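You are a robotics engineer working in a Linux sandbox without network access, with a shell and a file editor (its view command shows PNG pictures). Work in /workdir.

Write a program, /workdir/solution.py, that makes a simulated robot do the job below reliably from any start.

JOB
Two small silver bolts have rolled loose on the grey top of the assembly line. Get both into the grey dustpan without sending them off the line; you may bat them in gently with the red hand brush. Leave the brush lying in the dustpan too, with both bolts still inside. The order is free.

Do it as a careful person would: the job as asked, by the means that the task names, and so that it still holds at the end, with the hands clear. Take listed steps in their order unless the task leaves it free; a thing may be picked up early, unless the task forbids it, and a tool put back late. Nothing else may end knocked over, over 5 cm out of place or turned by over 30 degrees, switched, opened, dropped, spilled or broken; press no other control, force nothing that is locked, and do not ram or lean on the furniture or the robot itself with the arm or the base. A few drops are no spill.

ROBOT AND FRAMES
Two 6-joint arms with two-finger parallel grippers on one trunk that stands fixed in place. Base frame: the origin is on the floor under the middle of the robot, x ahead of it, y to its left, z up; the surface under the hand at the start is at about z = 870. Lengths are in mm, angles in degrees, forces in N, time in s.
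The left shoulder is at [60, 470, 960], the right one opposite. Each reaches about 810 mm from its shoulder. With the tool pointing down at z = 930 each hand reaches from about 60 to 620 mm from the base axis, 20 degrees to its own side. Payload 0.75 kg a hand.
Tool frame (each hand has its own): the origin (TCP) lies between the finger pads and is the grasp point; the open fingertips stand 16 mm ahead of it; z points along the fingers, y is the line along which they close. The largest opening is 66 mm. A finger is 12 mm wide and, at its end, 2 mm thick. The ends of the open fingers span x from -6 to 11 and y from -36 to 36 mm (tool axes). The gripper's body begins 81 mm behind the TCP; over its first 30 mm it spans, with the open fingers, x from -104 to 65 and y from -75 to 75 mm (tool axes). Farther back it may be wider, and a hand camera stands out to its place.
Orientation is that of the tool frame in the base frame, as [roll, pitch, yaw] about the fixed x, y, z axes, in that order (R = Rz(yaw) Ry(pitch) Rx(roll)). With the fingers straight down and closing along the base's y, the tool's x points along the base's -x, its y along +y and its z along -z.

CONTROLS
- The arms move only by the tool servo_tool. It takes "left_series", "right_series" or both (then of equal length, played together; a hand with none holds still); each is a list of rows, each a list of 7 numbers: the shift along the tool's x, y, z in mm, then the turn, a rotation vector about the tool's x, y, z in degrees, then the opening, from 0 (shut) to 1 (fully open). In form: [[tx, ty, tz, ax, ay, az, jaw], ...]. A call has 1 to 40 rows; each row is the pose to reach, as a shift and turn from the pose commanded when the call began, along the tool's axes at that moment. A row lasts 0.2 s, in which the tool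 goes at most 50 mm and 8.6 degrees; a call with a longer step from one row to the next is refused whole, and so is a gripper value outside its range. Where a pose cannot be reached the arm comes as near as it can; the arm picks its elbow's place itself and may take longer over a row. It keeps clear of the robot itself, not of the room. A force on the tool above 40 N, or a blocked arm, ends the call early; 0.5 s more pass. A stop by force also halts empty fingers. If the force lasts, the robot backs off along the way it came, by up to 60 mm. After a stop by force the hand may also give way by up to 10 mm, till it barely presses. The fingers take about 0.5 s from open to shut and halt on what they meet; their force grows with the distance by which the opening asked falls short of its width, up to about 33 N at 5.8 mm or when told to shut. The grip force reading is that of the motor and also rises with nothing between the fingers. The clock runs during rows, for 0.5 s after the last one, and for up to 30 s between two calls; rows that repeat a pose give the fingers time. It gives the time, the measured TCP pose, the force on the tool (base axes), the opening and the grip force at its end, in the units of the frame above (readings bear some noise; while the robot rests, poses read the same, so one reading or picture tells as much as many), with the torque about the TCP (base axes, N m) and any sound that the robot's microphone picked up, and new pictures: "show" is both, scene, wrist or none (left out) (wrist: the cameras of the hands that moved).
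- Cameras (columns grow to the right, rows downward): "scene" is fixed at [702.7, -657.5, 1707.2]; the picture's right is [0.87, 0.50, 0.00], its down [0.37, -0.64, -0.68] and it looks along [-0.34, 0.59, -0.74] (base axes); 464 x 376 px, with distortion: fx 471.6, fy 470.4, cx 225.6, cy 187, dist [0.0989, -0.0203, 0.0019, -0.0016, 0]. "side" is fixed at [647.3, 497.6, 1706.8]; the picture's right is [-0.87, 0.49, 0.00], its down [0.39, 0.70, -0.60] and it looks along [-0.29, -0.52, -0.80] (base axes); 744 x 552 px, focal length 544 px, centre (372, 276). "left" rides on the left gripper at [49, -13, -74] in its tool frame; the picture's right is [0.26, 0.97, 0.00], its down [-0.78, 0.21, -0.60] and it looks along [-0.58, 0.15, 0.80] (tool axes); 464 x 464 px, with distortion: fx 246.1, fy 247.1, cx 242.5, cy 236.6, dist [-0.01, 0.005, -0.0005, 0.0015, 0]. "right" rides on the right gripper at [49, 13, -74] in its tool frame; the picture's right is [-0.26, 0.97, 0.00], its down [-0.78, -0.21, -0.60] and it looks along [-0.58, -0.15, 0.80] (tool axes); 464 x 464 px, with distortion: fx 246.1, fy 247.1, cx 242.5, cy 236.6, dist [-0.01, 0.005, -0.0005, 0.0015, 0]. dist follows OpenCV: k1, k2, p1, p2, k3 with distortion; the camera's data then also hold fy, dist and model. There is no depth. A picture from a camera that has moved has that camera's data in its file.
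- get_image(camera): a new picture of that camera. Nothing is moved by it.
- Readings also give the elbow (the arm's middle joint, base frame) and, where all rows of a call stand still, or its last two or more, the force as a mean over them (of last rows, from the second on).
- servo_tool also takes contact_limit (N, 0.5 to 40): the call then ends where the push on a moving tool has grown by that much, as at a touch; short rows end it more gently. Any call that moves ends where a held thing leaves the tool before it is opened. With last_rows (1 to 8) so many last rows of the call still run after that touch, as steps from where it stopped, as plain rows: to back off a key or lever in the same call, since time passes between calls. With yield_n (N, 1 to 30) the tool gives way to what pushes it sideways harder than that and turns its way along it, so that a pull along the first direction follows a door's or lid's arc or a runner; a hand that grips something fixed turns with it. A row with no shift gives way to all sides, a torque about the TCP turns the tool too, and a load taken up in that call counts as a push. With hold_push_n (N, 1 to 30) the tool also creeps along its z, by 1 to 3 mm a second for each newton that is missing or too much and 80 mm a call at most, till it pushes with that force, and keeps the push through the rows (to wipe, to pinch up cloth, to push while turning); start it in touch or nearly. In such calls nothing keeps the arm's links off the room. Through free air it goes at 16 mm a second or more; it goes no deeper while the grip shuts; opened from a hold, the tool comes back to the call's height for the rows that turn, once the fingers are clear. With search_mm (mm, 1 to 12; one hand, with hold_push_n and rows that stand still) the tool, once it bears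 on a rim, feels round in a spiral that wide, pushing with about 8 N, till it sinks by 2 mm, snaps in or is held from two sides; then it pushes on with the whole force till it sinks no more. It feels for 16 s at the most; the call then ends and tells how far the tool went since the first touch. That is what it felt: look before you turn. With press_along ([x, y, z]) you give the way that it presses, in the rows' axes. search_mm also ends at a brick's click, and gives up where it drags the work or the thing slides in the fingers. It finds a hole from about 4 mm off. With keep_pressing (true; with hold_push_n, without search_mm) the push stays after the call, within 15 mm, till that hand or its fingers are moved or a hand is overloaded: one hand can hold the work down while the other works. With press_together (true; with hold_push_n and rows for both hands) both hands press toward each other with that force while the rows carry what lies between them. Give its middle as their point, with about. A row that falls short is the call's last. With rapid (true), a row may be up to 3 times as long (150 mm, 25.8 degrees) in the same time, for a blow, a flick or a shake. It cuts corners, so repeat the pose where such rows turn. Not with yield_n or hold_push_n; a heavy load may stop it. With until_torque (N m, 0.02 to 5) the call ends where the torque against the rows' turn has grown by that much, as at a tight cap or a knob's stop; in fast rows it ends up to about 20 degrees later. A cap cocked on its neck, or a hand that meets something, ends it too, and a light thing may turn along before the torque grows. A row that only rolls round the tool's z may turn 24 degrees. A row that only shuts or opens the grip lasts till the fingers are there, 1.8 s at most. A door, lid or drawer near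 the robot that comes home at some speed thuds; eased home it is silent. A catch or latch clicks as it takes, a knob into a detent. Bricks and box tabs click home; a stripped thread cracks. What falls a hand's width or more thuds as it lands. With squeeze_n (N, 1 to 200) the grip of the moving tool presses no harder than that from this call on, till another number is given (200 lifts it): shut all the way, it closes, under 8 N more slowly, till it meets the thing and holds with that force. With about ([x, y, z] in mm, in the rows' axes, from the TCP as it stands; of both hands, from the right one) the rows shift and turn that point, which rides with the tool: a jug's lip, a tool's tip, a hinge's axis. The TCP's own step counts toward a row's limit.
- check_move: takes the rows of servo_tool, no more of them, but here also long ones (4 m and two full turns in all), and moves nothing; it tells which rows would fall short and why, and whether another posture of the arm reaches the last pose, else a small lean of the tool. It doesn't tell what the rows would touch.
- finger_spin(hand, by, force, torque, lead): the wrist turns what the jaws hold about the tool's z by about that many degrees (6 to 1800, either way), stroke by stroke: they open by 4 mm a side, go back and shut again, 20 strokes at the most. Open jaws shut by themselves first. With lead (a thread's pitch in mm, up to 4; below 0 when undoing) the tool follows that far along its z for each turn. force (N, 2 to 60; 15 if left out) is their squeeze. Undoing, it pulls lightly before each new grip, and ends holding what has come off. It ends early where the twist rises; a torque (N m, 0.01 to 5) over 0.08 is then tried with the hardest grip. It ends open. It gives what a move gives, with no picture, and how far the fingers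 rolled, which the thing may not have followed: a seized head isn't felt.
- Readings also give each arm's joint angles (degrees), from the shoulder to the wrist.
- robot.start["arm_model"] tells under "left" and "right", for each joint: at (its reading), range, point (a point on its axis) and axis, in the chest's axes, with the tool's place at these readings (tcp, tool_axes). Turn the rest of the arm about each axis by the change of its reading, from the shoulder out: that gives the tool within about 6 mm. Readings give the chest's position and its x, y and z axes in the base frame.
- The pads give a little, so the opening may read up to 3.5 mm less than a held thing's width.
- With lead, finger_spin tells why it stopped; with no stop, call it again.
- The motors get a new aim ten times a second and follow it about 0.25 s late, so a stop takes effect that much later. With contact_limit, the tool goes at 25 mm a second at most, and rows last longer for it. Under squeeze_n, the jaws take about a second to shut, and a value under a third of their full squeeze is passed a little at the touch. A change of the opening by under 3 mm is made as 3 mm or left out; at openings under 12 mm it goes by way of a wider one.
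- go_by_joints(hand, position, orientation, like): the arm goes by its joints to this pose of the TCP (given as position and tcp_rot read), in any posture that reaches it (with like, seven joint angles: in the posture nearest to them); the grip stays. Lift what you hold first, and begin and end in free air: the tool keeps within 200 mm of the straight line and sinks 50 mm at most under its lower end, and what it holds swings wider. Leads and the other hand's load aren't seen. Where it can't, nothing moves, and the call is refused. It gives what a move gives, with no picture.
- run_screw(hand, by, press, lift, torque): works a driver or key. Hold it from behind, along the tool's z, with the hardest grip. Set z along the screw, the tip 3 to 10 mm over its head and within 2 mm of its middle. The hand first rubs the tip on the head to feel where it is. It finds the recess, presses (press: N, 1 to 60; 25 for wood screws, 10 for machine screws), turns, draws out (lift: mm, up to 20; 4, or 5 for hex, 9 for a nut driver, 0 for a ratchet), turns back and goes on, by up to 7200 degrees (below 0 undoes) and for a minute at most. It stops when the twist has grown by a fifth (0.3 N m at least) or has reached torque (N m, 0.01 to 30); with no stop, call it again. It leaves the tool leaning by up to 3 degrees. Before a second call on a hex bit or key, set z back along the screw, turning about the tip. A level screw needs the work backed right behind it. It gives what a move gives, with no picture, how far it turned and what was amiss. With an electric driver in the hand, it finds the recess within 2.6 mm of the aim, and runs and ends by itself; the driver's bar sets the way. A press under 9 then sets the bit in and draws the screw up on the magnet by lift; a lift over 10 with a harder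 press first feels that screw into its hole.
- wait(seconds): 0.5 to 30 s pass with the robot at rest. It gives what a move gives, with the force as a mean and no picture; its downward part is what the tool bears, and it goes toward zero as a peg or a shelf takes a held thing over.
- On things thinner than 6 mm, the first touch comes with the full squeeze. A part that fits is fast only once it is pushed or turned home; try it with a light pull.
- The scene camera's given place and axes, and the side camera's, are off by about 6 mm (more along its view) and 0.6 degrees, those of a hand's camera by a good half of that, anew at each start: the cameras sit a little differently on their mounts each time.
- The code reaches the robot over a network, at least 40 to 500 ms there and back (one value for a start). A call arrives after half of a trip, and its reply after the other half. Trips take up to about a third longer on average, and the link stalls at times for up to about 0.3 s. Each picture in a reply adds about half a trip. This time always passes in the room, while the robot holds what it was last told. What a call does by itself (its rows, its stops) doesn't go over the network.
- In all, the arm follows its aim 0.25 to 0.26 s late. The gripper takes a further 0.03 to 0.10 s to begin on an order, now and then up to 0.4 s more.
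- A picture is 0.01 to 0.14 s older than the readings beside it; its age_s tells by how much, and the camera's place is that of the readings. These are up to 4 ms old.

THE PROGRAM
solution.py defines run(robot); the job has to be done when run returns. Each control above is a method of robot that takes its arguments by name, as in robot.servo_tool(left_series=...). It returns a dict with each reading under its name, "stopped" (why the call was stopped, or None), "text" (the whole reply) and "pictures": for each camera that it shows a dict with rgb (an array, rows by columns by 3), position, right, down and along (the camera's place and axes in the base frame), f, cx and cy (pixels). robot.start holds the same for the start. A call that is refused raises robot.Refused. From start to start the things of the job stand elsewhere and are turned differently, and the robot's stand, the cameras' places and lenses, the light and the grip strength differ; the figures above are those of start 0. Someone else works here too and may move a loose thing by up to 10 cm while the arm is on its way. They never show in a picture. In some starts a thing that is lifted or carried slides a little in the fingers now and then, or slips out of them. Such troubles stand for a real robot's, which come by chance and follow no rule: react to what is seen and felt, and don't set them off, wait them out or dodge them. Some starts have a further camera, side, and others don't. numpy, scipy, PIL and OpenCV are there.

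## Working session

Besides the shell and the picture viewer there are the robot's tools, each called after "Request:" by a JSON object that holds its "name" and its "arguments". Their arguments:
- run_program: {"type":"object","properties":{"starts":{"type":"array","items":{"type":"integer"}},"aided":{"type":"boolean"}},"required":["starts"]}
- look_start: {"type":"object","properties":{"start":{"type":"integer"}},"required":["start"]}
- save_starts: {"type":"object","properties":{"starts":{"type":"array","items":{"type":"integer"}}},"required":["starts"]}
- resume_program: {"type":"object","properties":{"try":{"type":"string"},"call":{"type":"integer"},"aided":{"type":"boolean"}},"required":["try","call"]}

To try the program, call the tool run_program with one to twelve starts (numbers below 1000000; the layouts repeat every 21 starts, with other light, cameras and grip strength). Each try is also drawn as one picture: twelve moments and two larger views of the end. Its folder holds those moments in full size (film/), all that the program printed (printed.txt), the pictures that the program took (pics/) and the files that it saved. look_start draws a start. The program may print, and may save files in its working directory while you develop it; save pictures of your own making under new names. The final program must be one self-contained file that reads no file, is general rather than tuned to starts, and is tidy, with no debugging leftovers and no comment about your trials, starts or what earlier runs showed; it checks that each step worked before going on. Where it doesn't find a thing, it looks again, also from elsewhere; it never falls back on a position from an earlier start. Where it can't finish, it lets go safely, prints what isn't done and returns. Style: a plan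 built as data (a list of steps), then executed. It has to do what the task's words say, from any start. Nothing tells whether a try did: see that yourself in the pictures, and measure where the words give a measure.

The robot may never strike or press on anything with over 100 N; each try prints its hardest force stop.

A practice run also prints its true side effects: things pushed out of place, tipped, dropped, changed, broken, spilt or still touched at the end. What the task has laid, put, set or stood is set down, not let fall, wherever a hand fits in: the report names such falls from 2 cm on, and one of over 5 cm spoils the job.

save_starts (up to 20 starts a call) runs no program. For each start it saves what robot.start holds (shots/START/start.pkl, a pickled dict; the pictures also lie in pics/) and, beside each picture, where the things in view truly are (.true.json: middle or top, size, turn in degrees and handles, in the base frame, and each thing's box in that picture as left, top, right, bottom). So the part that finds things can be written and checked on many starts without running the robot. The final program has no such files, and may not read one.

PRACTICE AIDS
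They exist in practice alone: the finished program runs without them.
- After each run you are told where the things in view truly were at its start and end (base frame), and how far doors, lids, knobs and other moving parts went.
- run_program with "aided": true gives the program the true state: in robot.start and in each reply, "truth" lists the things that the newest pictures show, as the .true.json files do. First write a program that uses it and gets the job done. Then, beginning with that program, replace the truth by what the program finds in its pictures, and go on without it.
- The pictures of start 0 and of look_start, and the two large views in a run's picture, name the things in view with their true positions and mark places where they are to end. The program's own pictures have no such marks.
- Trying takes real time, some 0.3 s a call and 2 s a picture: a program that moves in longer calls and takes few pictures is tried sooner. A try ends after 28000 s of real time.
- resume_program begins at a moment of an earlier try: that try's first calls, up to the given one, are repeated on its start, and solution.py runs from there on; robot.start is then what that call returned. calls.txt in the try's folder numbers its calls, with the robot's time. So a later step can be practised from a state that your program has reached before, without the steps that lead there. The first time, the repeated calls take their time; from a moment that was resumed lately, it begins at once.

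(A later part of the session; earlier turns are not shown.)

View /workdir/v/m_scene.png

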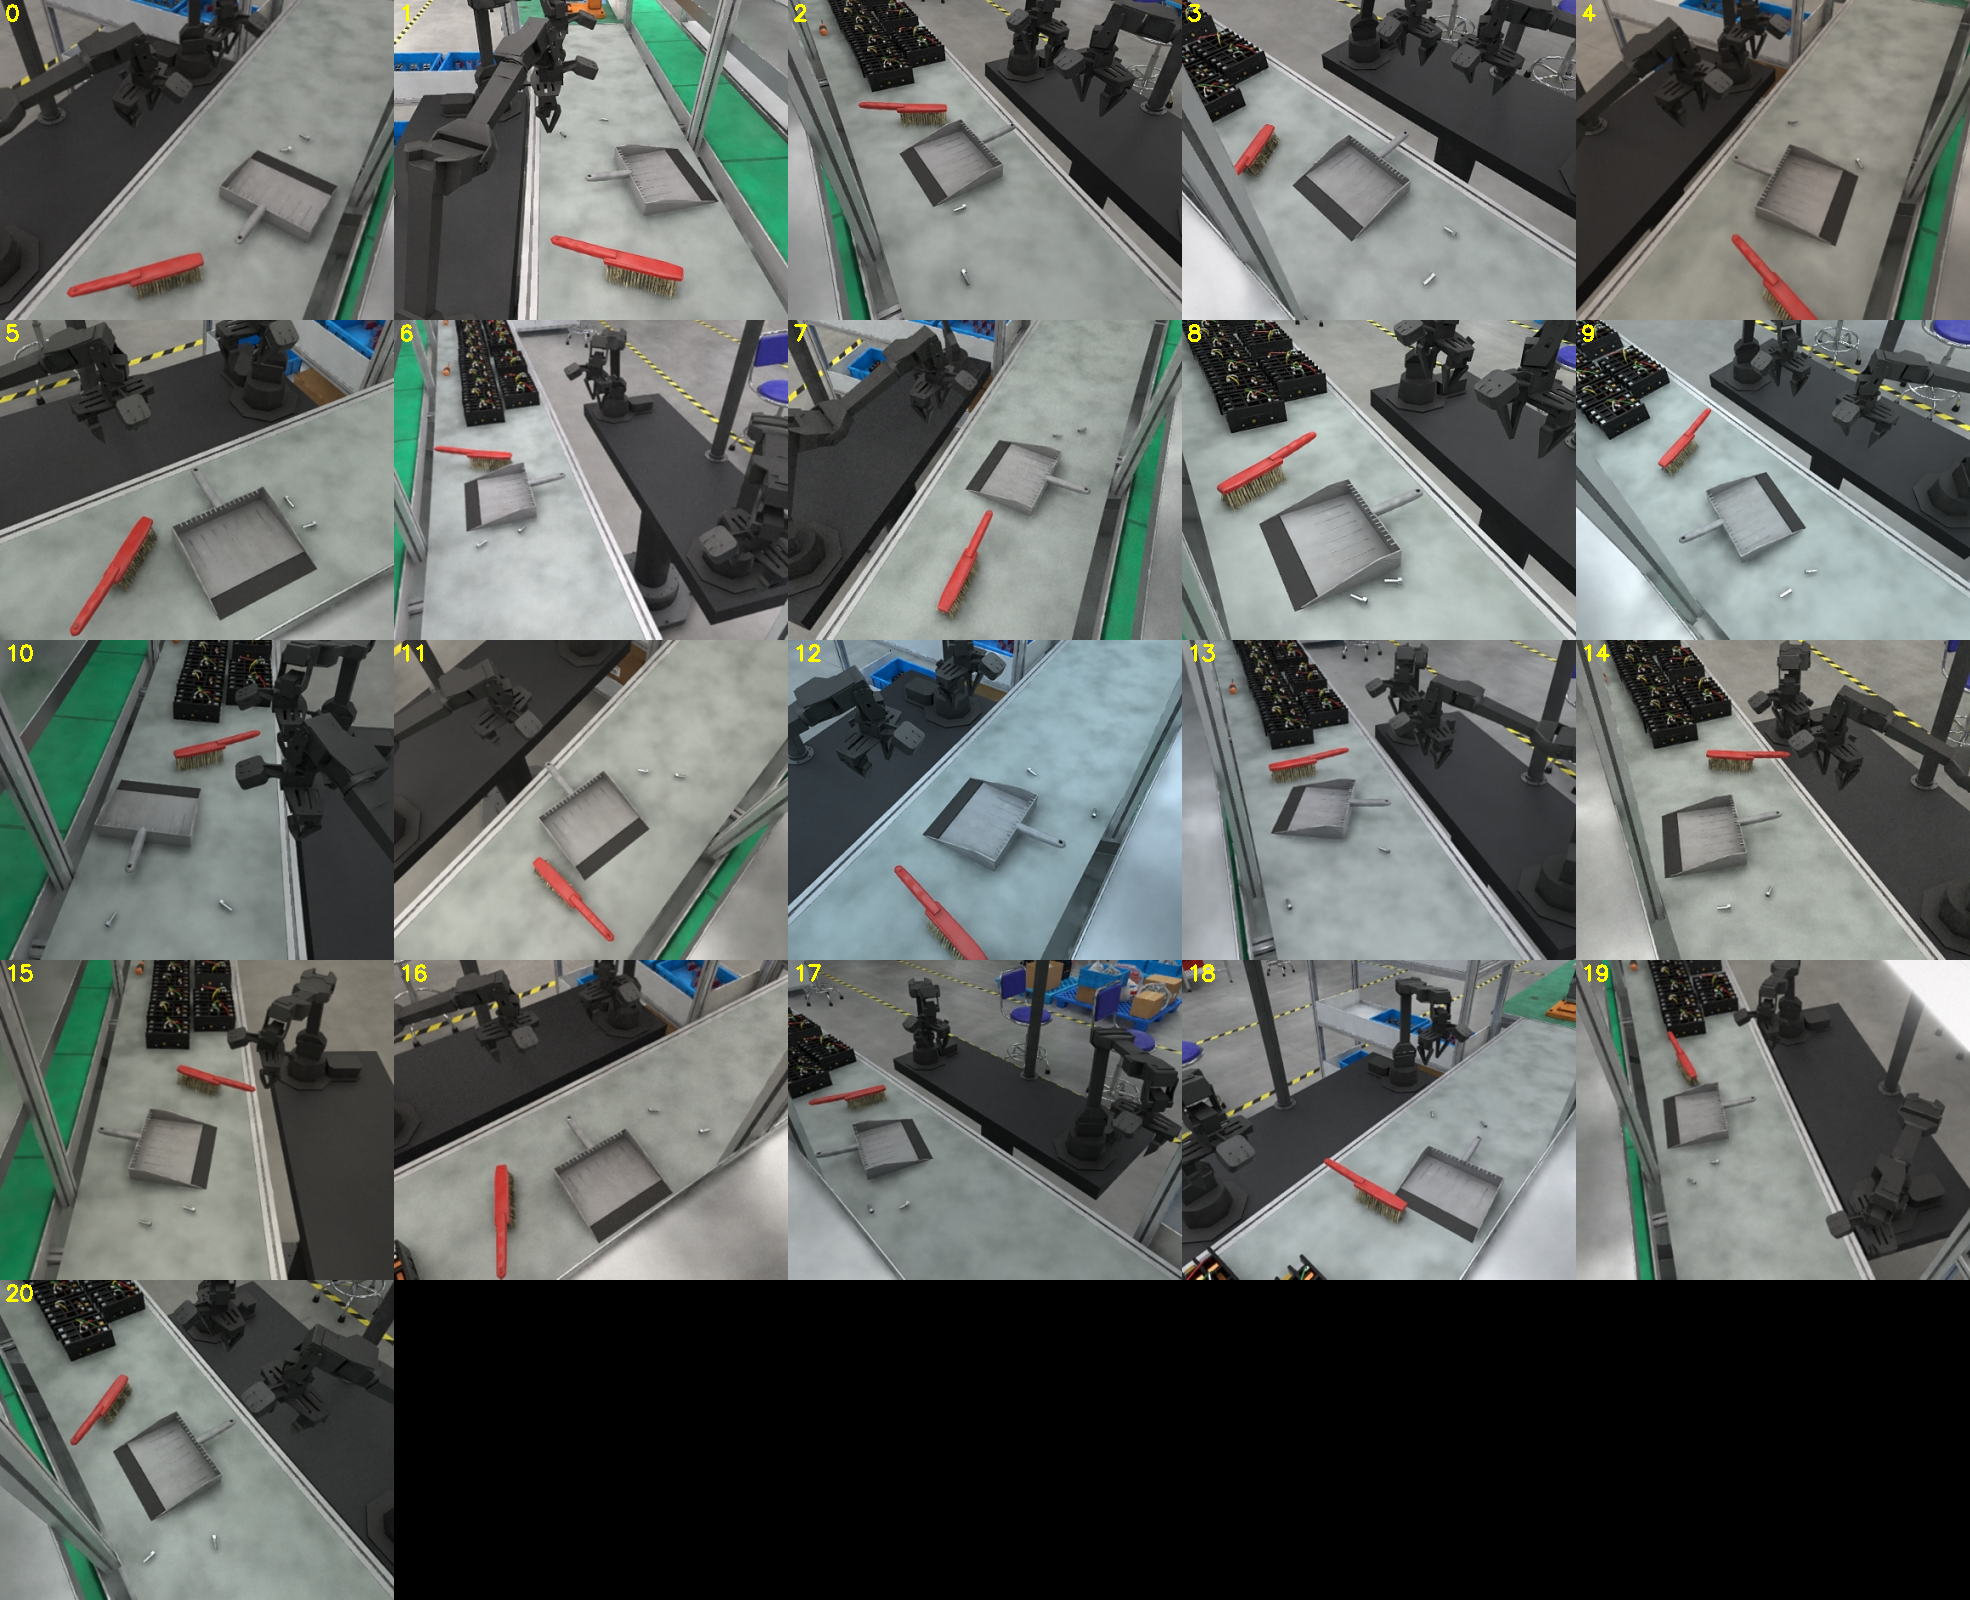

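View /workdir/v/m_side.png

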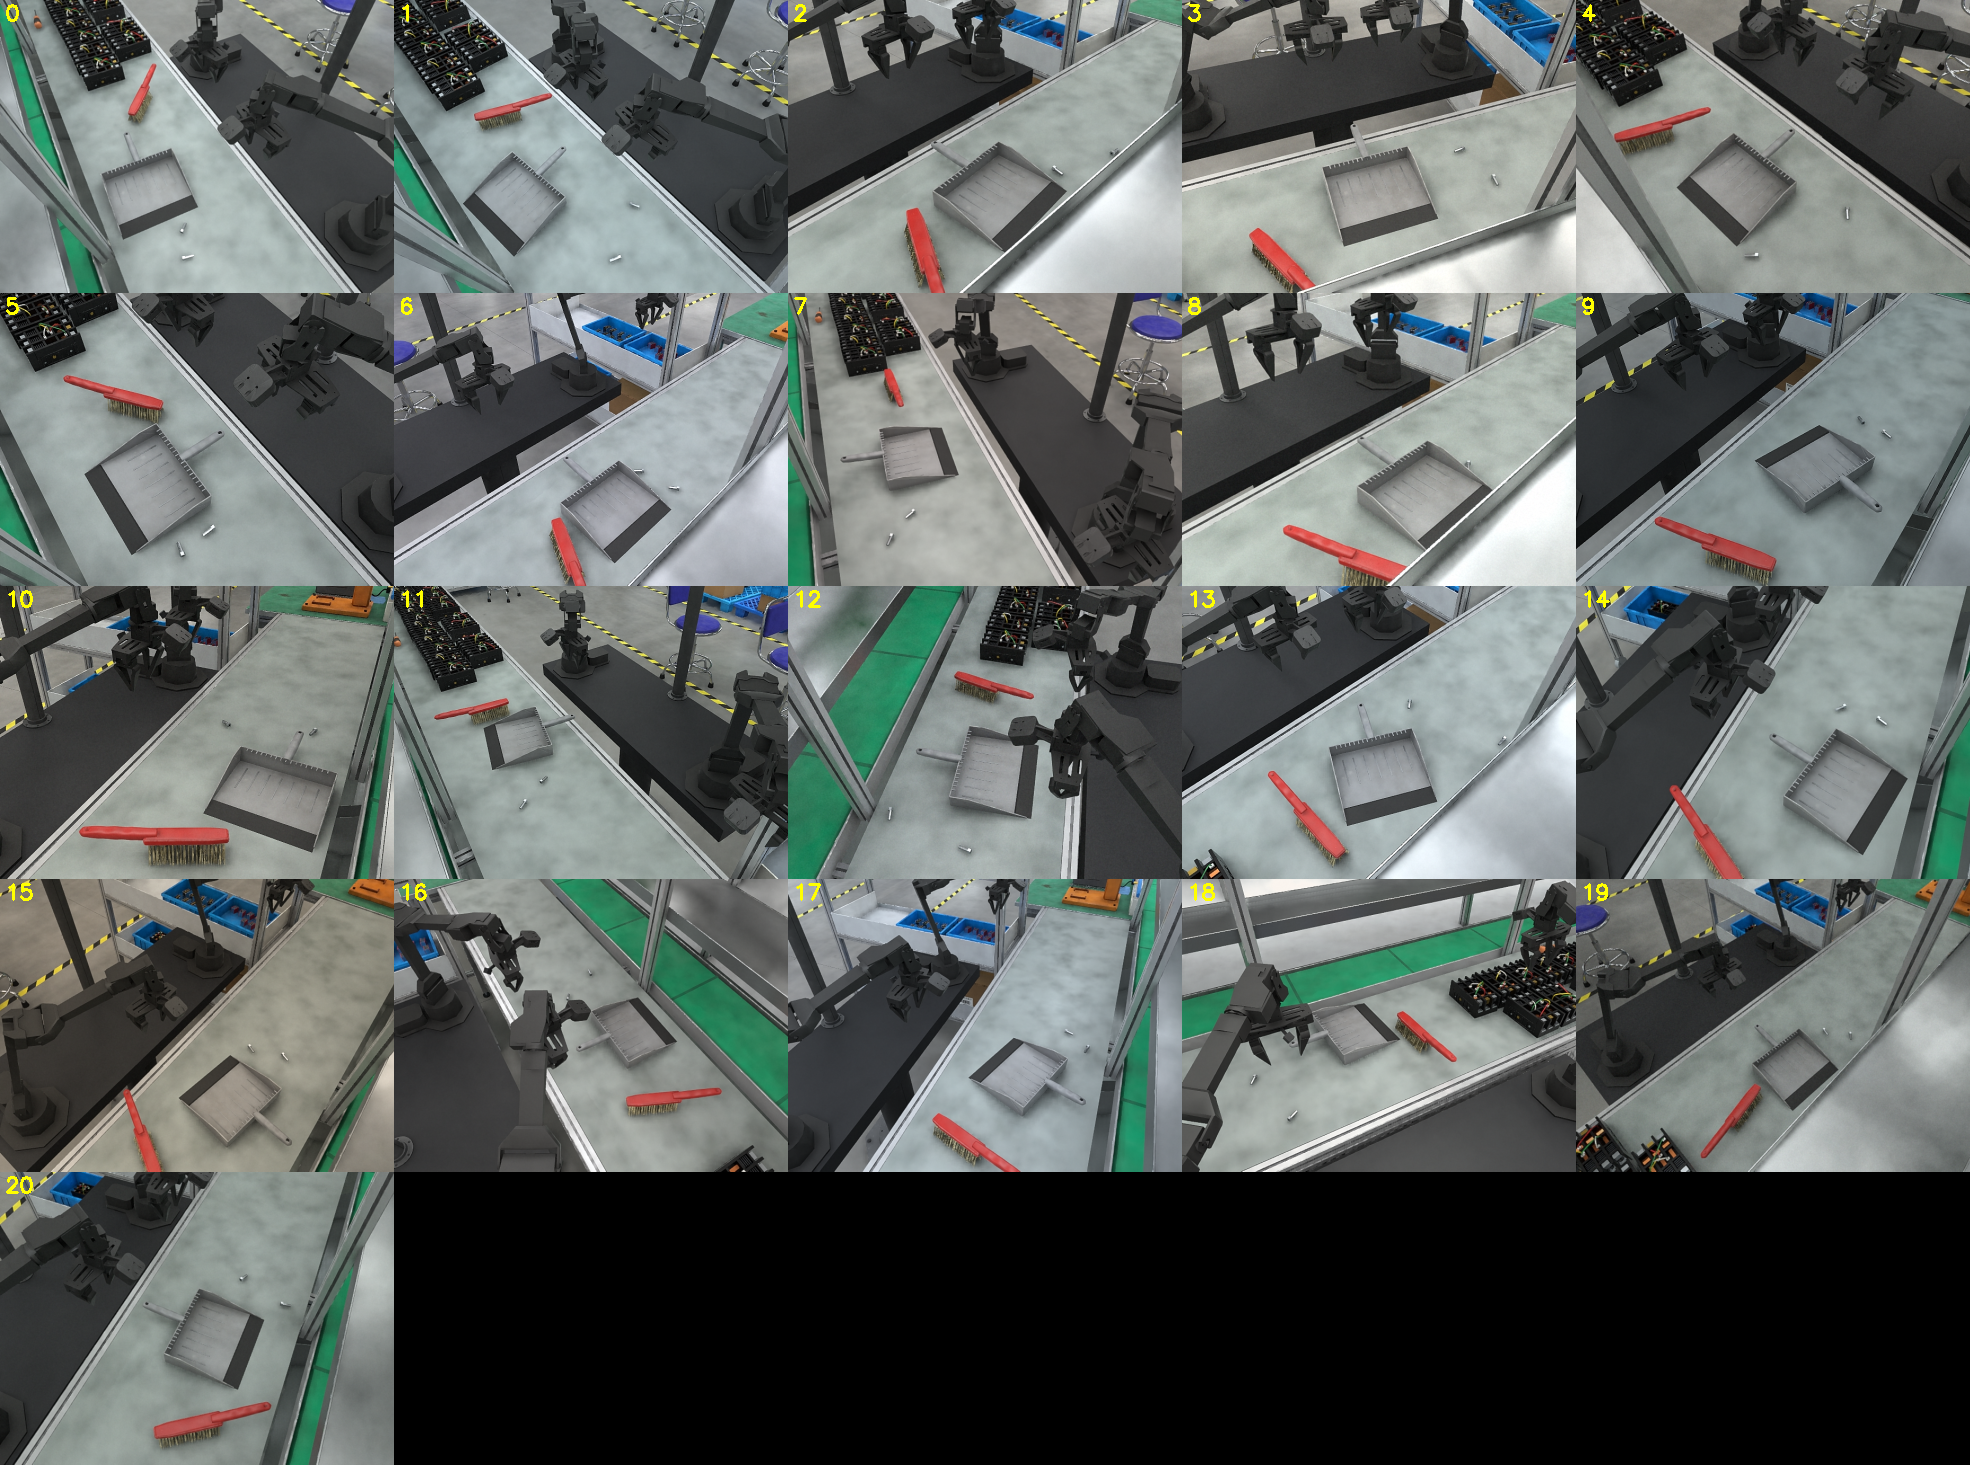

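```bash
cd /workdir; cat > util.py <<'E'
import pickle,json,numpy as np,cv2
def load(s):
    d=pickle.load(open(f'/workdir/shots/{s}/start.pkl','rb'))
    tr={c:json.load(open(f'/workdir/shots/{s}/pics/000_{c}.true.json'))['things'] for c in d['pictures']}
    return d,tr
def proj(p,P):
    P=np.atleast_2d(P)-p['position']
    z=P@p['along']; x=P@p['right']/z; y=P@p['down']/z
    k1,k2,p1,p2,k3=p.get('dist',np.zeros(5))
    r=x*x+y*y; g=1+k1*r+k2*r*r+k3*r**3
    xd=x*g+2*p1*x*y+p2*(r+2*x*x); yd=y*g+p1*(r+2*y*y)+2*p2*x*y
    return np.c_[p['f']*xd+p['cx'],p.get('fy',p['f'])*yd+p['cy']]
def grid(ims,nc):
    h=max(i.shape[0] for i in ims); w=max(i.shape[1] for i in ims)
    ims=[cv2.copyMakeBorder(i,0,h-i.shape[0],0,w-i.shape[1],0) for i in ims]
    while len(ims)%nc: ims.append(ims[0]*0)
    return np.vstack([np.hstack(ims[i:i+nc]) for i in range(0,len(ims),nc)])
E
cat > t1.py <<'E'
from util import *
for s in range(0,14):
    d,tr=load(s)
    o=f'{s}: '
    for c,p in d['pictures'].items():
        for t in tr[c]:
            if t['name']=='terminal bolt' and 'box' in t:
                b=t['box']; e=np.array([b[0]+b[2],b[1]+b[3]])/2-proj(p,np.array(t['centre']))[0]
                o+=f" {c}:{np.round(np.degrees(e/p['f']),1)}"
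    print(o)
ims=[]
for s,c,n in [(8,'scene','dustpan'),(5,'side','dustpan'),(10,'side','dustpan'),(8,'side','dustpan'),(10,'side','hand brush'),(5,'side','hand brush')]:
    d,tr=load(s)
    b=[t for t in tr[c] if t['name']==n][0]['box']
    im=d['pictures'][c]['rgb'][max(b[1]-10,0):b[3]+10,max(b[0]-10,0):b[2]+10,::-1]
    k=min(640/im.shape[1],480/im.shape[0])
    ims.append(cv2.resize(im,None,fx=k,fy=k,interpolation=cv2.INTER_CUBIC))
cv2.imwrite('v/a.png',grid(ims,3))
E
python3 t1.py
```

```text
0:  scene:[-0.1  1.2] scene:[-0.1  1. ] left:[-2.7 -2. ] left:[-2.6 -1.8] side:[-0.1 -0.2] side:[-0.2 -0.1]
1:  scene:[-0.5  0.2] scene:[-0.6  0.1] left:[ 0.7 -1.6] left:[ 0.  -1.3] side:[-0.2  0.3] side:[-0.2  0.3]
2:  scene:[-0.1 -0.5] scene:[-0.2 -0.3] right:[-6.4  3.1] left:[ 2.1 -0.5] left:[ 1.6 -0.8] side:[-0.2 -0.1] side:[-0.3  0.1]
3:  scene:[0.3 0.2] scene:[0.3 0.1] left:[1.  0.3] left:[2.4 0.2] side:[-0.   0.1] side:[-0.2  0.1]
4:  scene:[0.4 0.8] scene:[0.5 0.8] right:[ 2.3 -4.5] left:[-1.  -1.5] left:[-0.7 -1.2] side:[0.2 0.1] side:[ 0.2 -0. ]
5:  scene:[-0.1 -1. ] scene:[-0.1 -1.1] right:[-8.8  4.3] left:[1.  2.3] left:[1.  2.6] side:[-0.2 -0.1] side:[-0.2  0.1]
6:  scene:[0.1 0.4] scene:[0.2 0.4] side:[0.1 0.3] side:[0.2 0.4]
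7:  scene:[-0.3 -0.2] scene:[-0.3 -0.1] left:[ 2.7 -1.8] side:[-0.6  0. ] side:[-0.5 -0. ]
8:  scene:[-0.3  0.2] scene:[-0.3  0.3] right:[ 6.3 -2.5] left:[-1.7  0.2] left:[-1.6  0.4] side:[ 0.5 -0. ]
9:  scene:[0.  0.4] scene:[-0.1  0.2] left:[-0.8 -6. ] left:[-0.4 -6.3] side:[-0.1  0.2] side:[-0.2  0.1]
10:  scene:[-0.4 -0.4] scene:[-0.5 -0.1] right:[-7.6  5. ] left:[-2.5  0.8] left:[-3.5  1.5] side:[ 0.1 -0.5] side:[ 0.1 -0.7]
11:  scene:[ 0.4 -0.1] scene:[ 0.4 -0. ] right:[ 3.9 -0.3] side:[0.6 0.3] side:[0.4 0.4]
12:  scene:[-1.   0.5] scene:[-1.1  0.6] left:[ 1.3 -2. ] left:[ 2. -1.] side:[-0.2  0.2] side:[-0.1  0. ]
13:  scene:[-0.4  0.1] scene:[-0.3  0.3] right:[ 2.8 -1.4] left:[2.5 2.4] left:[1.7 2.7] side:[0.4 0.3] side:[0.5 0.3]
```

View /workdir/v/a.png

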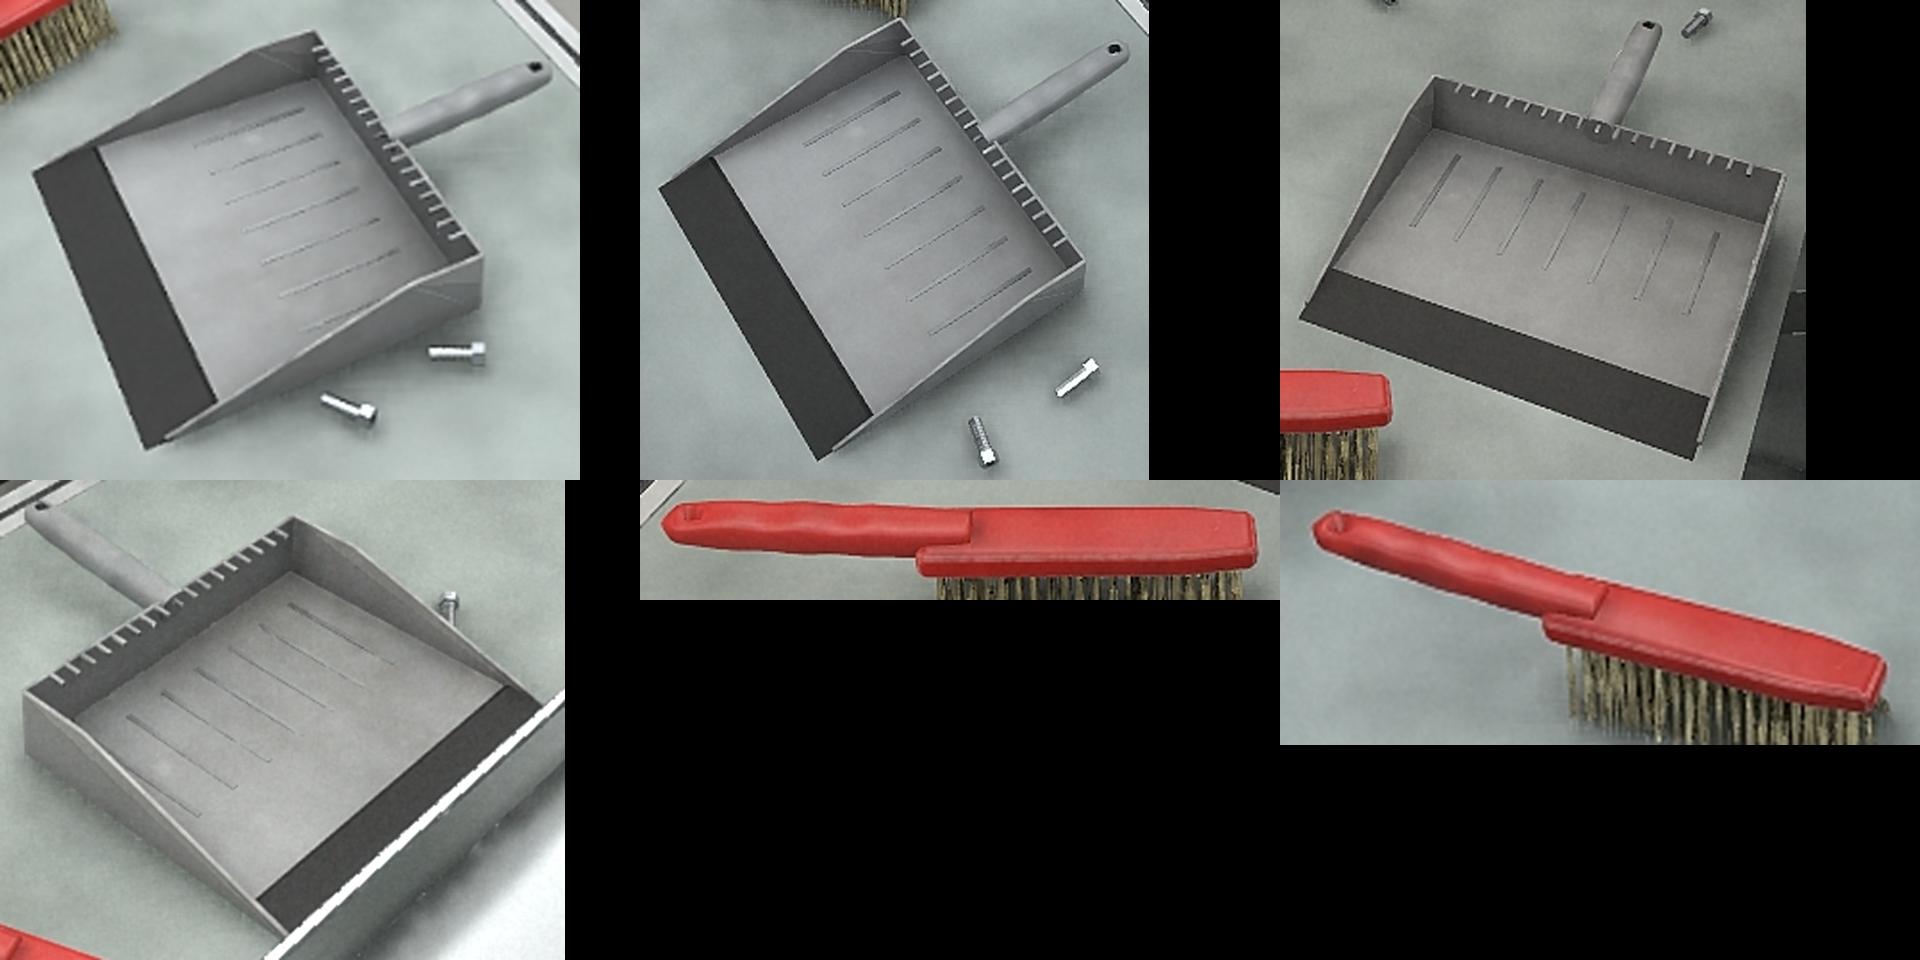

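```bash
cd /workdir; mkdir -p src; cat > src/xbase.py <<'E'
import pickle, time
import numpy as np, cv2
from scipy.spatial.transform import Rotation as Rot

def rotz(a): return Rot.from_euler('z', a, degrees=True).as_matrix()
def roty(a): return Rot.from_euler('y', a, degrees=True).as_matrix()
DOWN = np.diag([-1., 1., -1.])
def tool(heading, tilt=0.): return rotz(heading) @ roty(-tilt) @ DOWN
LOG=[]
class Arm:
    def __init__(s, robot, side):
        s.robot, s.side = robot, side
        s.r = robot.start
        s.cp, s.cR = s.p.copy(), s.R.copy()
        s.jaw = 1.
        s.sh = np.array(robot.start['arm_model'][side]['point'][1])+np.array(robot.start['chest position'])
    @property
    def p(s): return np.array(s.r[s.side+'_position'], float)
    @property
    def R(s): return Rot.from_euler('xyz', s.r[s.side+'_tcp_rot'], degrees=True).as_matrix()
    def radial(s,p): return np.degrees(np.arctan2(p[1]-s.sh[1],p[0]-s.sh[0]))
    def go(s, p, R, jaw=None, step=30., show='none', hold=0, tag='', **kw):
        if jaw is not None: s.jaw = jaw
        d = s.cR.T @ (np.array(p,float)-s.cp); w = Rot.from_matrix(s.cR.T@R).as_rotvec(degrees=True)
        n = int(min(40-hold,max(1,np.ceil(max(np.linalg.norm(d)/step, np.linalg.norm(w)/5.2)*1.0))))
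        u = (1-np.cos(np.pi*np.arange(1,n+1)/n))/2
        rows=[[*map(float,d*a),*map(float,w*a),s.jaw] for a in u]; rows+= [rows[-1]]*hold
        if show!='none': kw['show']=show
        s.r = s.robot.servo_tool(**{s.side+'_series':rows}, **kw)
        s.cp, s.cR = np.array(p,float), R
        e=s.p-s.cp; er=Rot.from_matrix(s.R@s.cR.T).as_rotvec(degrees=True)
        print(f"{s.side} {tag} t={s.r['time_s']} cmd={np.round(s.cp)} err={np.round(e,1)} rot={np.round(er,1)} F={s.r[s.side+'_force']} w={s.r[s.side+'_grip_width']} q={s.r[s.side+'_joint angles']} stop={s.r['stopped']}")
        LOG.append(dict(side=s.side,tag=tag,cp=s.cp,cR=s.cR,r=s.r))
        return s.r
def thing(robot,name): return [t for t in robot.start['truth'] if t['name']==name]
def save(): pickle.dump(LOG,open('log.pkl','wb'))
E
cat > src/x1.py <<'E'
def run(robot):
    L=Arm(robot,'left'); Rr=Arm(robot,'right')
    pan=np.array(thing(robot,'dustpan')[0]['centre']); br=thing(robot,'hand brush')[0]
    b=np.array(thing(robot,'terminal bolt')[0]['centre'])
    r=Rr.go([300,-400,1150],tool(15),show='wrist'); print(r['text'])
    for dx,dy,z,dh,tl in [(-100,100,1100,0,10),(-100,100,1050,30,10),(-100,100,1050,-30,10),(-100,100,1050,0,10),(-50,60,1050,0,25),(-100,100,1050,0,10),(-170,60,1020,10,0),(-60,150,1020,-20,10),(-30,60,1000,0,30),(-100,100,1100,0,10)]:
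        p=np.array([pan[0]+dx,pan[1]+dy,z]); L.go(p,tool(L.radial(p)+dh,tl),show='wrist',hold=2,tag='pan')
    for z in (1050,980,930,905):
        p=np.array([b[0],b[1],z]); L.go(p,tool(L.radial(p),0),show='wrist',hold=2,tag='bolt')
    for dx in (2,4,6,8,6,4,2,0,-2):
        p=np.array([b[0]+dx,b[1],905]); L.go(p,tool(L.radial(b),0),show='wrist' if dx in(8,0) else 'none',hold=2,tag='small')
    for z in (895,890,886,882,878,874,870,866):
        p=np.array([b[0],b[1]+50,z+0.]); 
        if z==895: L.go(p+[0,0,20],tool(L.radial(b),0))
        r=L.go(p,tool(L.radial(b),0),hold=2,tag='down',show='both' if z==870 else 'none')
    print(r['text'])
    L.go([350,400,1100],tool(-10))
    for dx,dy,z,dh,tl in [(-100,-100,1100,0,10),(-100,-100,1050,30,10),(-100,-100,1050,-30,10),(-50,-60,1050,0,25),(-170,-60,1020,10,0)]:
        p=np.array([pan[0]+dx,pan[1]+dy,z]); Rr.go(p,tool(Rr.radial(p)+dh,tl),show='wrist',hold=2,tag='pan')
    c=np.array(br['centre']); yaw=(br['yaw']+90)%180-90
    for z in (1100,1030,985):
        Rr.go([c[0],c[1],z],tool(yaw),show='wrist',hold=2,tag='brush')
    Rr.go([c[0],c[1],1100],tool(yaw),show='both',hold=2,tag='brush')
    save()
E
cat src/xbase.py src/x1.py > solution.py
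```

```text
(no output)
```

Request:
{"name": "run_program", "arguments": {"starts": [0], "aided": true}}

```text
start 0: the program ran to its end; ended at 80 s after 43 calls; force stops 0; side effects: none; picture: runs/003_start0/film.png
truly, at the start (base frame, mm): terminal bolt middle [554.0, 283.0, 875.0], turned 167.0 degrees; dustpan middle [560.0, -15.0, 902.0], turned 85.0 degrees; terminal bolt middle [525.0, 202.0, 875.0], turned -139.0 degrees; hand brush middle [403.0, -360.0, 909.0], turned 47.0 degrees
truly, at the end (base frame, mm): terminal bolt middle [554.0, 283.0, 875.0], turned 167.0 degrees; dustpan middle [560.0, -15.0, 902.0], turned 85.0 degrees; terminal bolt middle [525.0, 202.0, 875.0], turned -139.0 degrees; hand brush middle [403.0, -360.0, 909.0], turned 47.0 degrees; wired breaker chassis middle [514.0, -568.0, 915.0], turned -91.0 degrees; wired breaker chassis middle [336.0, -687.0, 915.0], turned -89.0 degrees; wired breaker chassis middle [518.0, -686.0, 915.0], turned -92.0 degrees
.0, 83.4, 1.0, 67.0, -3.8] stop=None
time_s: 54.3
left_position: [522.1, 346.8, 887.3]
left_tcp_rot: [-179.1, 1.6, 162.2]
left_force: [-1.5, 2.4, 34.7]
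left_mean force: [-2.03, 2.59, 35.53]
left_torque: [-0.6, 1.18, -0.6]
left_grip_width: 65.5
left_grasp_force: 0.0
left_joint angles: [14.5, 28.1, 0.0, 83.4, 1.0, 67.0, -3.8]
left_elbow: [248.0, 421.2, 1197.2]
right_position: [301.5, -401.5, 1147.9]
right_tcp_rot: [179.2, 0.0, -165.3]
right_force: [2.4, 0.7, 0.2]
right_mean force: [1.98, 0.94, 0.7]
right_torque: [0.03, -0.03, -0.06]
right_grip_width: 66.1
right_grasp_force: 0.1
right_joint angles: [15.2, -18.1, 0.0, 91.9, 0.8, 106.3, 0.7]
right_elbow: [23.9, -479.9, 1264.0]
left joints allow a turn about the tool's z of: [170.0, -170.0]
chest position: [-0.9, -0.2, 960.1]
chest axes: [[1.0, 0.0, 0.001], [0.0, 1.0, 0.0002], [-0.001, -0.0002, 1.0]]
left  t=57.2 cmd=[ 350.  400. 1100.] err=[-35.7  -1.8 -12.1] rot=[-0.3  1.5  4.2] F=[1.8, 0.2, -8.0] w=66.1 q=[15.2, -16.9, 0.0, 102.4, 0.8, 95.8, 9.4] stop=None
right pan t=60.6 cmd=[ 460. -115. 1100.] err=[ 3.1  1.2 -2.8] rot=[-0.   0.6 -0.2] F=[4.4, 4.4, 2.2] w=66.1 q=[41.3, 43.7, 0.0, 14.3, 0.4, 112.5, 0.1] stop=None
right pan t=63.0 cmd=[ 460. -115. 1050.] err=[  1.1   0.5 -18. ] rot=[-1.5  2.2 -0.2] F=[-1.0, -0.4, -6.2] w=66.1 q=[39.5, 34.9, 0.0, 43.9, 5.5, 95.2, -30.9] stop=None
right pan t=66.6 cmd=[ 460. -115. 1050.] err=[ 1.1  0.6 -5.2] rot=[-0.2  0.8  0.3] F=[-13.5, -13.0, -11.4] w=66.1 q=[43.3, 33.6, 0.0, 44.0, -4.8, 94.6, 30.7] stop=None
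right pan t=69.1 cmd=[ 510.  -75. 1050.] err=[-2.4 -0.5  3.2] rot=[ 0.3  0.4 -0.2] F=[-7.2, -5.9, -0.7] w=66.1 q=[41.3, 34.5, 0.0, 43.9, 0.4, 76.8, 0.2] stop=None
right pan t=71.6 cmd=[ 390.  -75. 1020.] err=[ 0.6 -0.8 -3.9] rot=[-0.1  0.2 -0.3] F=[1.3, -0.4, -0.7] w=66.1 q=[50.0, 34.2, 0.0, 47.9, 0.1, 98.1, -9.8] stop=None
right brush t=74.8 cmd=[ 403. -360. 1100.] err=[ 4.7  1.2 -9.1] rot=[ 0.2  1.4 -0. ] F=[9.7, 4.4, -2.4] w=66.1 q=[17.4, 2.2, 0.0, 81.4, 0.6, 97.7, -29.6] stop=None
right brush t=76.5 cmd=[ 403. -360. 1030.] err=[ 1.4  0.9 -5.9] rot=[ 0.3  1.1 -0. ] F=[13.6, 3.3, 4.9] w=66.1 q=[17.5, 1.4, 0.0, 95.2, 0.6, 84.3, -29.6] stop=None
right brush t=78.0 cmd=[ 403. -360.  985.] err=[-0.3  0.4  3.5] rot=[ 0.7 -0.3  0.1] F=[3.2, 1.5, 7.4] w=66.1 q=[17.5, 1.4, 0.0, 102.1, 0.6, 76.1, -29.7] stop=None
right brush t=79.9 cmd=[ 403. -360. 1100.] err=[ -0.1   0.3 -11.6] rot=[0.2 1.3 0.2] F=[-3.9, -1.0, -8.9] w=66.1 q=[17.4, 1.2, 0.0, 83.2, 0.6, 96.8, -29.7] stop=None
```

```bash
cd /workdir; ls runs/003_start0 runs/003_start0/pics | head -30; grep -E '^(left|right) ' runs/003_start0/printed.txt | head -34 | cut -c1-200; head -5 runs/003_start0/calls.txt | cut -c1-300
```

```text
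runs/003_start0:
calls.txt
film
film.png
log.pkl
pics
printed.txt
solution.py

runs/003_start0/pics:
000_left.json
000_left.png
000_right.json
000_right.png
000_scene.json
000_scene.png
000_side.json
000_side.png
001_right.json
001_right.png
002_left.json
002_left.png
003_left.json
003_left.png
005_left.json
005_left.png
006_left.json
006_left.png
008_left.json
008_left.png
right  t=2.6 cmd=[ 300. -400. 1150.] err=[ 5.  0. -3.] rot=[ 0.7  0.3 -0.3] F=[11.1, 4.6, 7.5] w=66.1 q=[15.4, -17.4, 0.0, 91.4, 0.7, 106.1, 0.8] stop=None
right joints allow a turn about the tool's z of: [170.0, -170.0]
left pan t=4.9 cmd=[ 460.   85. 1100.] err=[-19.7  10.3   3.5] rot=[-0.2  0.5  4.3] F=[-13.7, 12.8, -7.7] w=66.1 q=[44.7, 41.1, 0.0, 18.1, -0.4, 111.1, 4.9] stop=None
left pan t=7.3 cmd=[ 460.   85. 1050.] err=[-13.   10.2 -15.9] rot=[1.6 2.2 4.2] F=[24.5, -25.0, 9.9] w=66.1 q=[46.0, 36.8, 0.0, 40.1, -5.4, 97.6, 35.3] stop=None
left pan t=10.8 cmd=[ 460.   85. 1050.] err=[-17.   11.7  -6.4] rot=[1.3 1.5 4.3] F=[-12.0, 10.7, -10.6] w=66.1 q=[42.5, 34.2, 0.0, 43.1, 4.7, 95.8, -26.2] stop=None
left pan t=13.2 cmd=[ 460.   85. 1050.] err=[-15.1  11.1 -15.9] rot=[1.7 2.4 4.2] F=[-3.8, 4.0, -9.1] w=66.1 q=[44.3, 34.2, 0.0, 44.8, -0.3, 94.0, 4.6] stop=None
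left pan t=14.9 cmd=[ 510.   45. 1050.] err=[-17.7  14.9  -1.1] rot=[0.4 1.3 4. ] F=[-20.7, 18.3, -8.9] w=66.1 q=[44.0, 35.4, 0.0, 42.6, -1.4, 78.3, 4.7] stop=None
left pan t=16.6 cmd=[ 460.   85. 1050.] err=[-15.1  10.8 -15.6] rot=[1.6 1.9 4.3] F=[10.5, -8.8, 0.2] w=66.1 q=[44.4, 33.8, 0.0, 45.4, -0.6, 93.4, 4.7] stop=None
left pan t=18.3 cmd=[ 390.   45. 1020.] err=[-12.4   8.7   5.1] rot=[0.5 0.6 4.4] F=[-19.1, 24.6, -11.7] w=66.1 q=[52.6, 38.7, 0.0, 38.1, 0.3, 103.9, 14.9] stop=None
left pan t=20.5 cmd=[ 500.  135. 1020.] err=[-22.8  13.1 -13.2] rot=[1.4 2.5 4.5] F=[22.9, -17.6, 7.2] w=66.1 q=[36.4, 30.6, 0.0, 56.3, 3.2, 86.5, -16.3] stop=None
left pan t=22.6 cmd=[ 530.   45. 1000.] err=[-13.9  18.9   4.1] rot=[0.  0.9 4.2] F=[-7.2, 7.8, -0.1] w=66.1 q=[42.2, 33.0, 0.0, 57.2, -1.9, 60.6, 4.9] stop=None
left pan t=24.3 cmd=[ 460.   85. 1100.] err=[-12.   11.1   1.4] rot=[-0.8 -0.1  4.6] F=[-10.9, 11.6, -7.1] w=66.1 q=[44.1, 42.0, 0.0, 17.0, -0.4, 110.4, 4.6] stop=None
left bolt t=27.1 cmd=[ 554.  283. 1050.] err=[-25.3  17.2  -5.7] rot=[-0.6  0.4  4.3] F=[11.8, -4.3, 7.0] w=66.1 q=[19.6, 30.7, 0.0, 48.5, 0.8, 101.0, 3.4] stop=None
left bolt t=28.8 cmd=[554. 283. 980.] err=[-27.8  17.5 -20.3] rot=[0.  2.  4.5] F=[24.2, -8.0, 3.4] w=66.1 q=[19.7, 30.7, 0.0, 64.8, 0.8, 86.5, 3.3] stop=None
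left bolt t=30.3 cmd=[554. 283. 930.] err=[-32.1  18.6 -14.3] rot=[-0.3  1.4  4.5] F=[16.7, -6.3, 1.5] w=66.1 q=[19.7, 30.7, 0.0, 73.2, 0.8, 77.3, 3.3] stop=None
left bolt t=31.6 cmd=[554. 283. 905.] err=[-29.8  18.6  -1.4] rot=[-0.9 -0.   4.3] F=[5.9, -2.9, 5.4] w=66.1 q=[19.7, 30.8, 0.0, 75.4, 0.8, 73.5, 3.0] stop=None
left small t=32.9 cmd=[556. 283. 905.] err=[-31.9  18.8  -3.1] rot=[-0.8  0.2  4.3] F=[-14.6, 4.7, -0.2] w=66.1 q=[19.6, 31.0, 0.0, 75.4, 0.8, 73.5, 3.0] stop=None
left small t=34.2 cmd=[558. 283. 905.] err=[-32.   18.5  -4.3] rot=[-0.7  0.2  4.3] F=[-19.7, 6.4, -2.7] w=66.1 q=[19.6, 31.5, 0.0, 74.7, 0.8, 73.8, 2.9] stop=None
left small t=35.4 cmd=[560. 283. 905.] err=[-32.1  18.   -3.3] rot=[-0.8  0.3  4.3] F=[-20.3, 5.2, -2.9] w=66.1 q=[19.6, 31.9, 0.0, 74.0, 0.8, 74.2, 2.9] stop=None
left small t=36.7 cmd=[562. 283. 905.] err=[-32.1  17.9  -2.9] rot=[-0.7  0.3  4.3] F=[-18.9, 6.2, -1.9] w=66.1 q=[19.5, 32.2, 0.0, 73.3, 0.8, 74.6, 2.9] stop=None
left small t=38.0 cmd=[560. 283. 905.] err=[-29.9  17.9  -2.9] rot=[-0.7  0.3  4.3] F=[-2.0, 1.8, 2.5] w=66.1 q=[19.5, 32.3, 0.0, 73.2, 0.8, 74.6, 2.9] stop=None
left small t=39.2 cmd=[558. 283. 905.] err=[-28.6  17.9  -4.3] rot=[-0.6  0.4  4.3] F=[7.8, -1.6, 2.9] w=66.1 q=[19.5, 32.3, 0.0, 73.5, 0.8, 74.4, 2.9] stop=None
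left small t=40.5 cmd=[556. 283. 905.] err=[-29.8  17.4  -8.5] rot=[-0.5  0.8  4.3] F=[11.7, -3.6, 2.4] w=66.1 q=[19.7, 32.3, 0.0, 74.3, 0.8, 74.0, 3.1] stop=None
left small t=41.7 cmd=[554. 283. 905.] err=[-30.6  17.1 -12. ] rot=[-0.3  1.2  4.3] F=[15.7, -5.0, 1.8] w=66.1 q=[19.8, 32.3, 0.0, 75.0, 0.8, 73.7, 3.2] stop=None
left small t=43.1 cmd=[552. 283. 905.] err=[-30.7  17.1 -15.1] rot=[-0.3  1.5  4.3] F=[18.2, -5.2, 0.9] w=66.1 q=[19.9, 32.3, 0.0, 75.6, 0.8, 73.4, 3.3] stop=None
left  t=44.1 cmd=[554. 333. 915.] err=[-34.3  13.6 -18.7] rot=[-0.3  2.   4.4] F=[21.7, -5.3, -0.8] w=66.1 q=[14.7, 29.2, 0.0, 79.5, 0.9, 73.1, -1.9] stop=None
left down t=45.4 cmd=[554. 333. 895.] err=[-33.   13.8  -6.7] rot=[-0.6  0.8  4.2] F=[15.0, -3.5, 5.8] w=65.8 q=[14.6, 29.2, 0.0, 81.3, 0.9, 70.2, -2.2] stop=None
left down t=46.6 cmd=[554. 333. 890.] err=[-32.9  13.8  -1.9] rot=[-0.8  0.4  3.9] F=[13.0, -3.7, 11.3] w=65.8 q=[14.6, 29.0, 0.0, 81.7, 0.9, 69.6, -2.5] stop=None
left down t=47.9 cmd=[554. 333. 886.] err=[-32.7  13.8   1.9] rot=[-0.9  0.3  3.7] F=[9.0, -2.5, 14.6] w=65.8 q=[14.6, 28.9, 0.0, 81.8, 0.9, 69.3, -2.8] stop=None
left down t=49.1 cmd=[554. 333. 882.] err=[-32.6  13.9   5.8] rot=[-1.  -0.1  3.6] F=[8.2, -2.7, 17.0] w=65.8 q=[14.5, 28.7, 0.0, 82.2, 1.0, 68.8, -3.0] stop=None
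left down t=50.4 cmd=[554. 333. 878.] err=[-32.4  13.9   9.7] rot=[-1.  -0.3  3.5] F=[4.0, 0.5, 20.3] w=65.8 q=[14.5, 28.6, 0.0, 82.5, 1.0, 68.4, -3.1] stop=None
left down t=51.6 cmd=[554. 333. 874.] err=[-32.2  13.8  13.6] rot=[-1.2 -0.7  3.2] F=[0.4, 0.9, 25.5] w=65.8 q=[14.5, 28.4, 0.0, 82.8, 1.0, 68.0, -3.3] stop=None
left down t=52.9 cmd=[554. 333. 870.] err=[-32.2  13.8  17.5] rot=[-1.3 -0.9  3.2] F=[-0.3, 2.1, 29.2] w=65.5 q=[14.5, 28.2, 0.0, 83.2, 1.0, 67.4, -3.4] stop=None
left down t=54.3 cmd=[554. 333. 866.] err=[-31.9  13.8  21.3] rot=[-1.4 -1.2  2.9] F=[-1.5, 2.4, 34.7] w=65.5 q=[14.5, 28.1, 0.0, 83.4, 1.0, 67.0, -3.8] stop=None
1 2.6 s servo_tool
2 4.9 s servo_tool
3 7.3 s servo_tool
4 10.8 s servo_tool
5 13.2 s servo_tool
```

View /workdir/runs/003_start0/film.png

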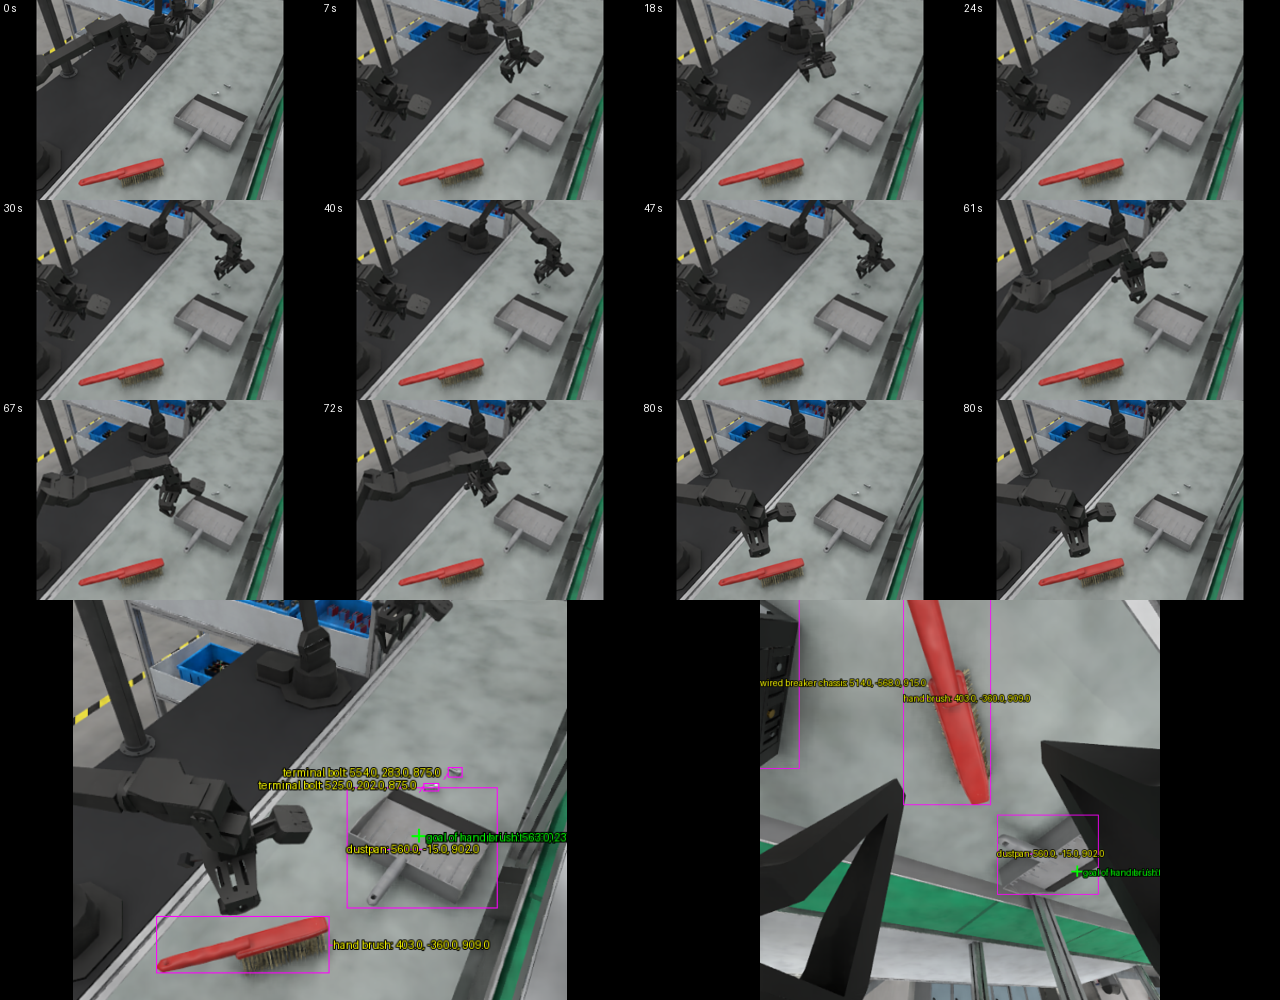

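```bash
cd /workdir; cat > t2.py <<'E'
from util import *
L=pickle.load(open('runs/003_start0/log.pkl','rb'))
print(L[1]['r']['text'][:700]); print([k for k in L[1]['r']]); print(L[1]['r']['truth'][:2])
ims=[]
for i,e in enumerate(L):
    for c,p in e['r']['pictures'].items():
        if c in('left','right') and c==e['side']:
            im=p['rgb'][:,:,::-1].copy(); cv2.putText(im,f"{i} {e['tag']} {c}",(5,20),0,.6,(0,255,255),2); ims.append(im)
print(len(ims))
cv2.imwrite('v/a.png',grid([ims[i] for i in (1,2,5,7,9,11,12,13,14,17,21,24)],4))
E
python3 t2.py
```

```text
time_s: 4.9
left_position: [440.3, 95.3, 1103.5]
left_tcp_rot: [-179.5, 9.8, 140.5]
left_force: [-13.7, 12.8, -7.7]
left_torque: [-0.12, -0.25, 0.04]
left_grip_width: 66.1
left_grasp_force: 0.1
left_joint angles: [44.7, 41.1, 0.0, 18.1, -0.4, 111.1, 4.9]
left_elbow: [232.0, 300.0, 1147.0]
left hand out of reach, approached as far as the arm can: row 8 (row 8: the arm is stretched; short by 14.0 mm and 3.0 degrees)
right_position: [304.6, -400.5, 1146.7]
right_tcp_rot: [179.3, -0.1, -165.3]
right_force: [10.2, 3.1, 6.3]
right_torque: [-0.03, -0.31, -0.06]
right_grip_width: 66.1
right_grasp_force: 0.1
right_joint angles: [15.3, -17.5, 0.0, 91.5, 0.8, 106.1, 0.7]
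right_elbow: [28.0, -479.3, 126
['stopped', 'text', 'time_s', 'left_position', 'left_tcp_rot', 'left_force', 'left_torque', 'left_grip_width', 'left_grasp_force', 'left_joint angles', 'left_elbow', 'left hand out of reach, approached as far as the arm can', 'right_position', 'right_tcp_rot', 'right_force', 'right_torque', 'right_grip_width', 'right_grasp_force', 'right_joint angles', 'right_elbow', "left joints allow a turn about the tool's z of", 'chest position', 'chest axes', 'truth', 'pictures']
[{'name': 'terminal bolt', 'centre': [554.0, 283.0, 875.0], 'size': [32.0, 14.0, 12.0], 'yaw': 167.0, 'tilt': 4, 'foot_top_z': [868.0, 882.0]}, {'name': 'dustpan', 'centre': [560.0, -15.0, 902.0], 'size': [343.0, 245.0, 64.0], 'yaw': 85.0, 'tilt': 0, 'foot_top_z': [870.0, 934.0], 'handles': [[551.0, -133.0, 919.0]]}]
27
```

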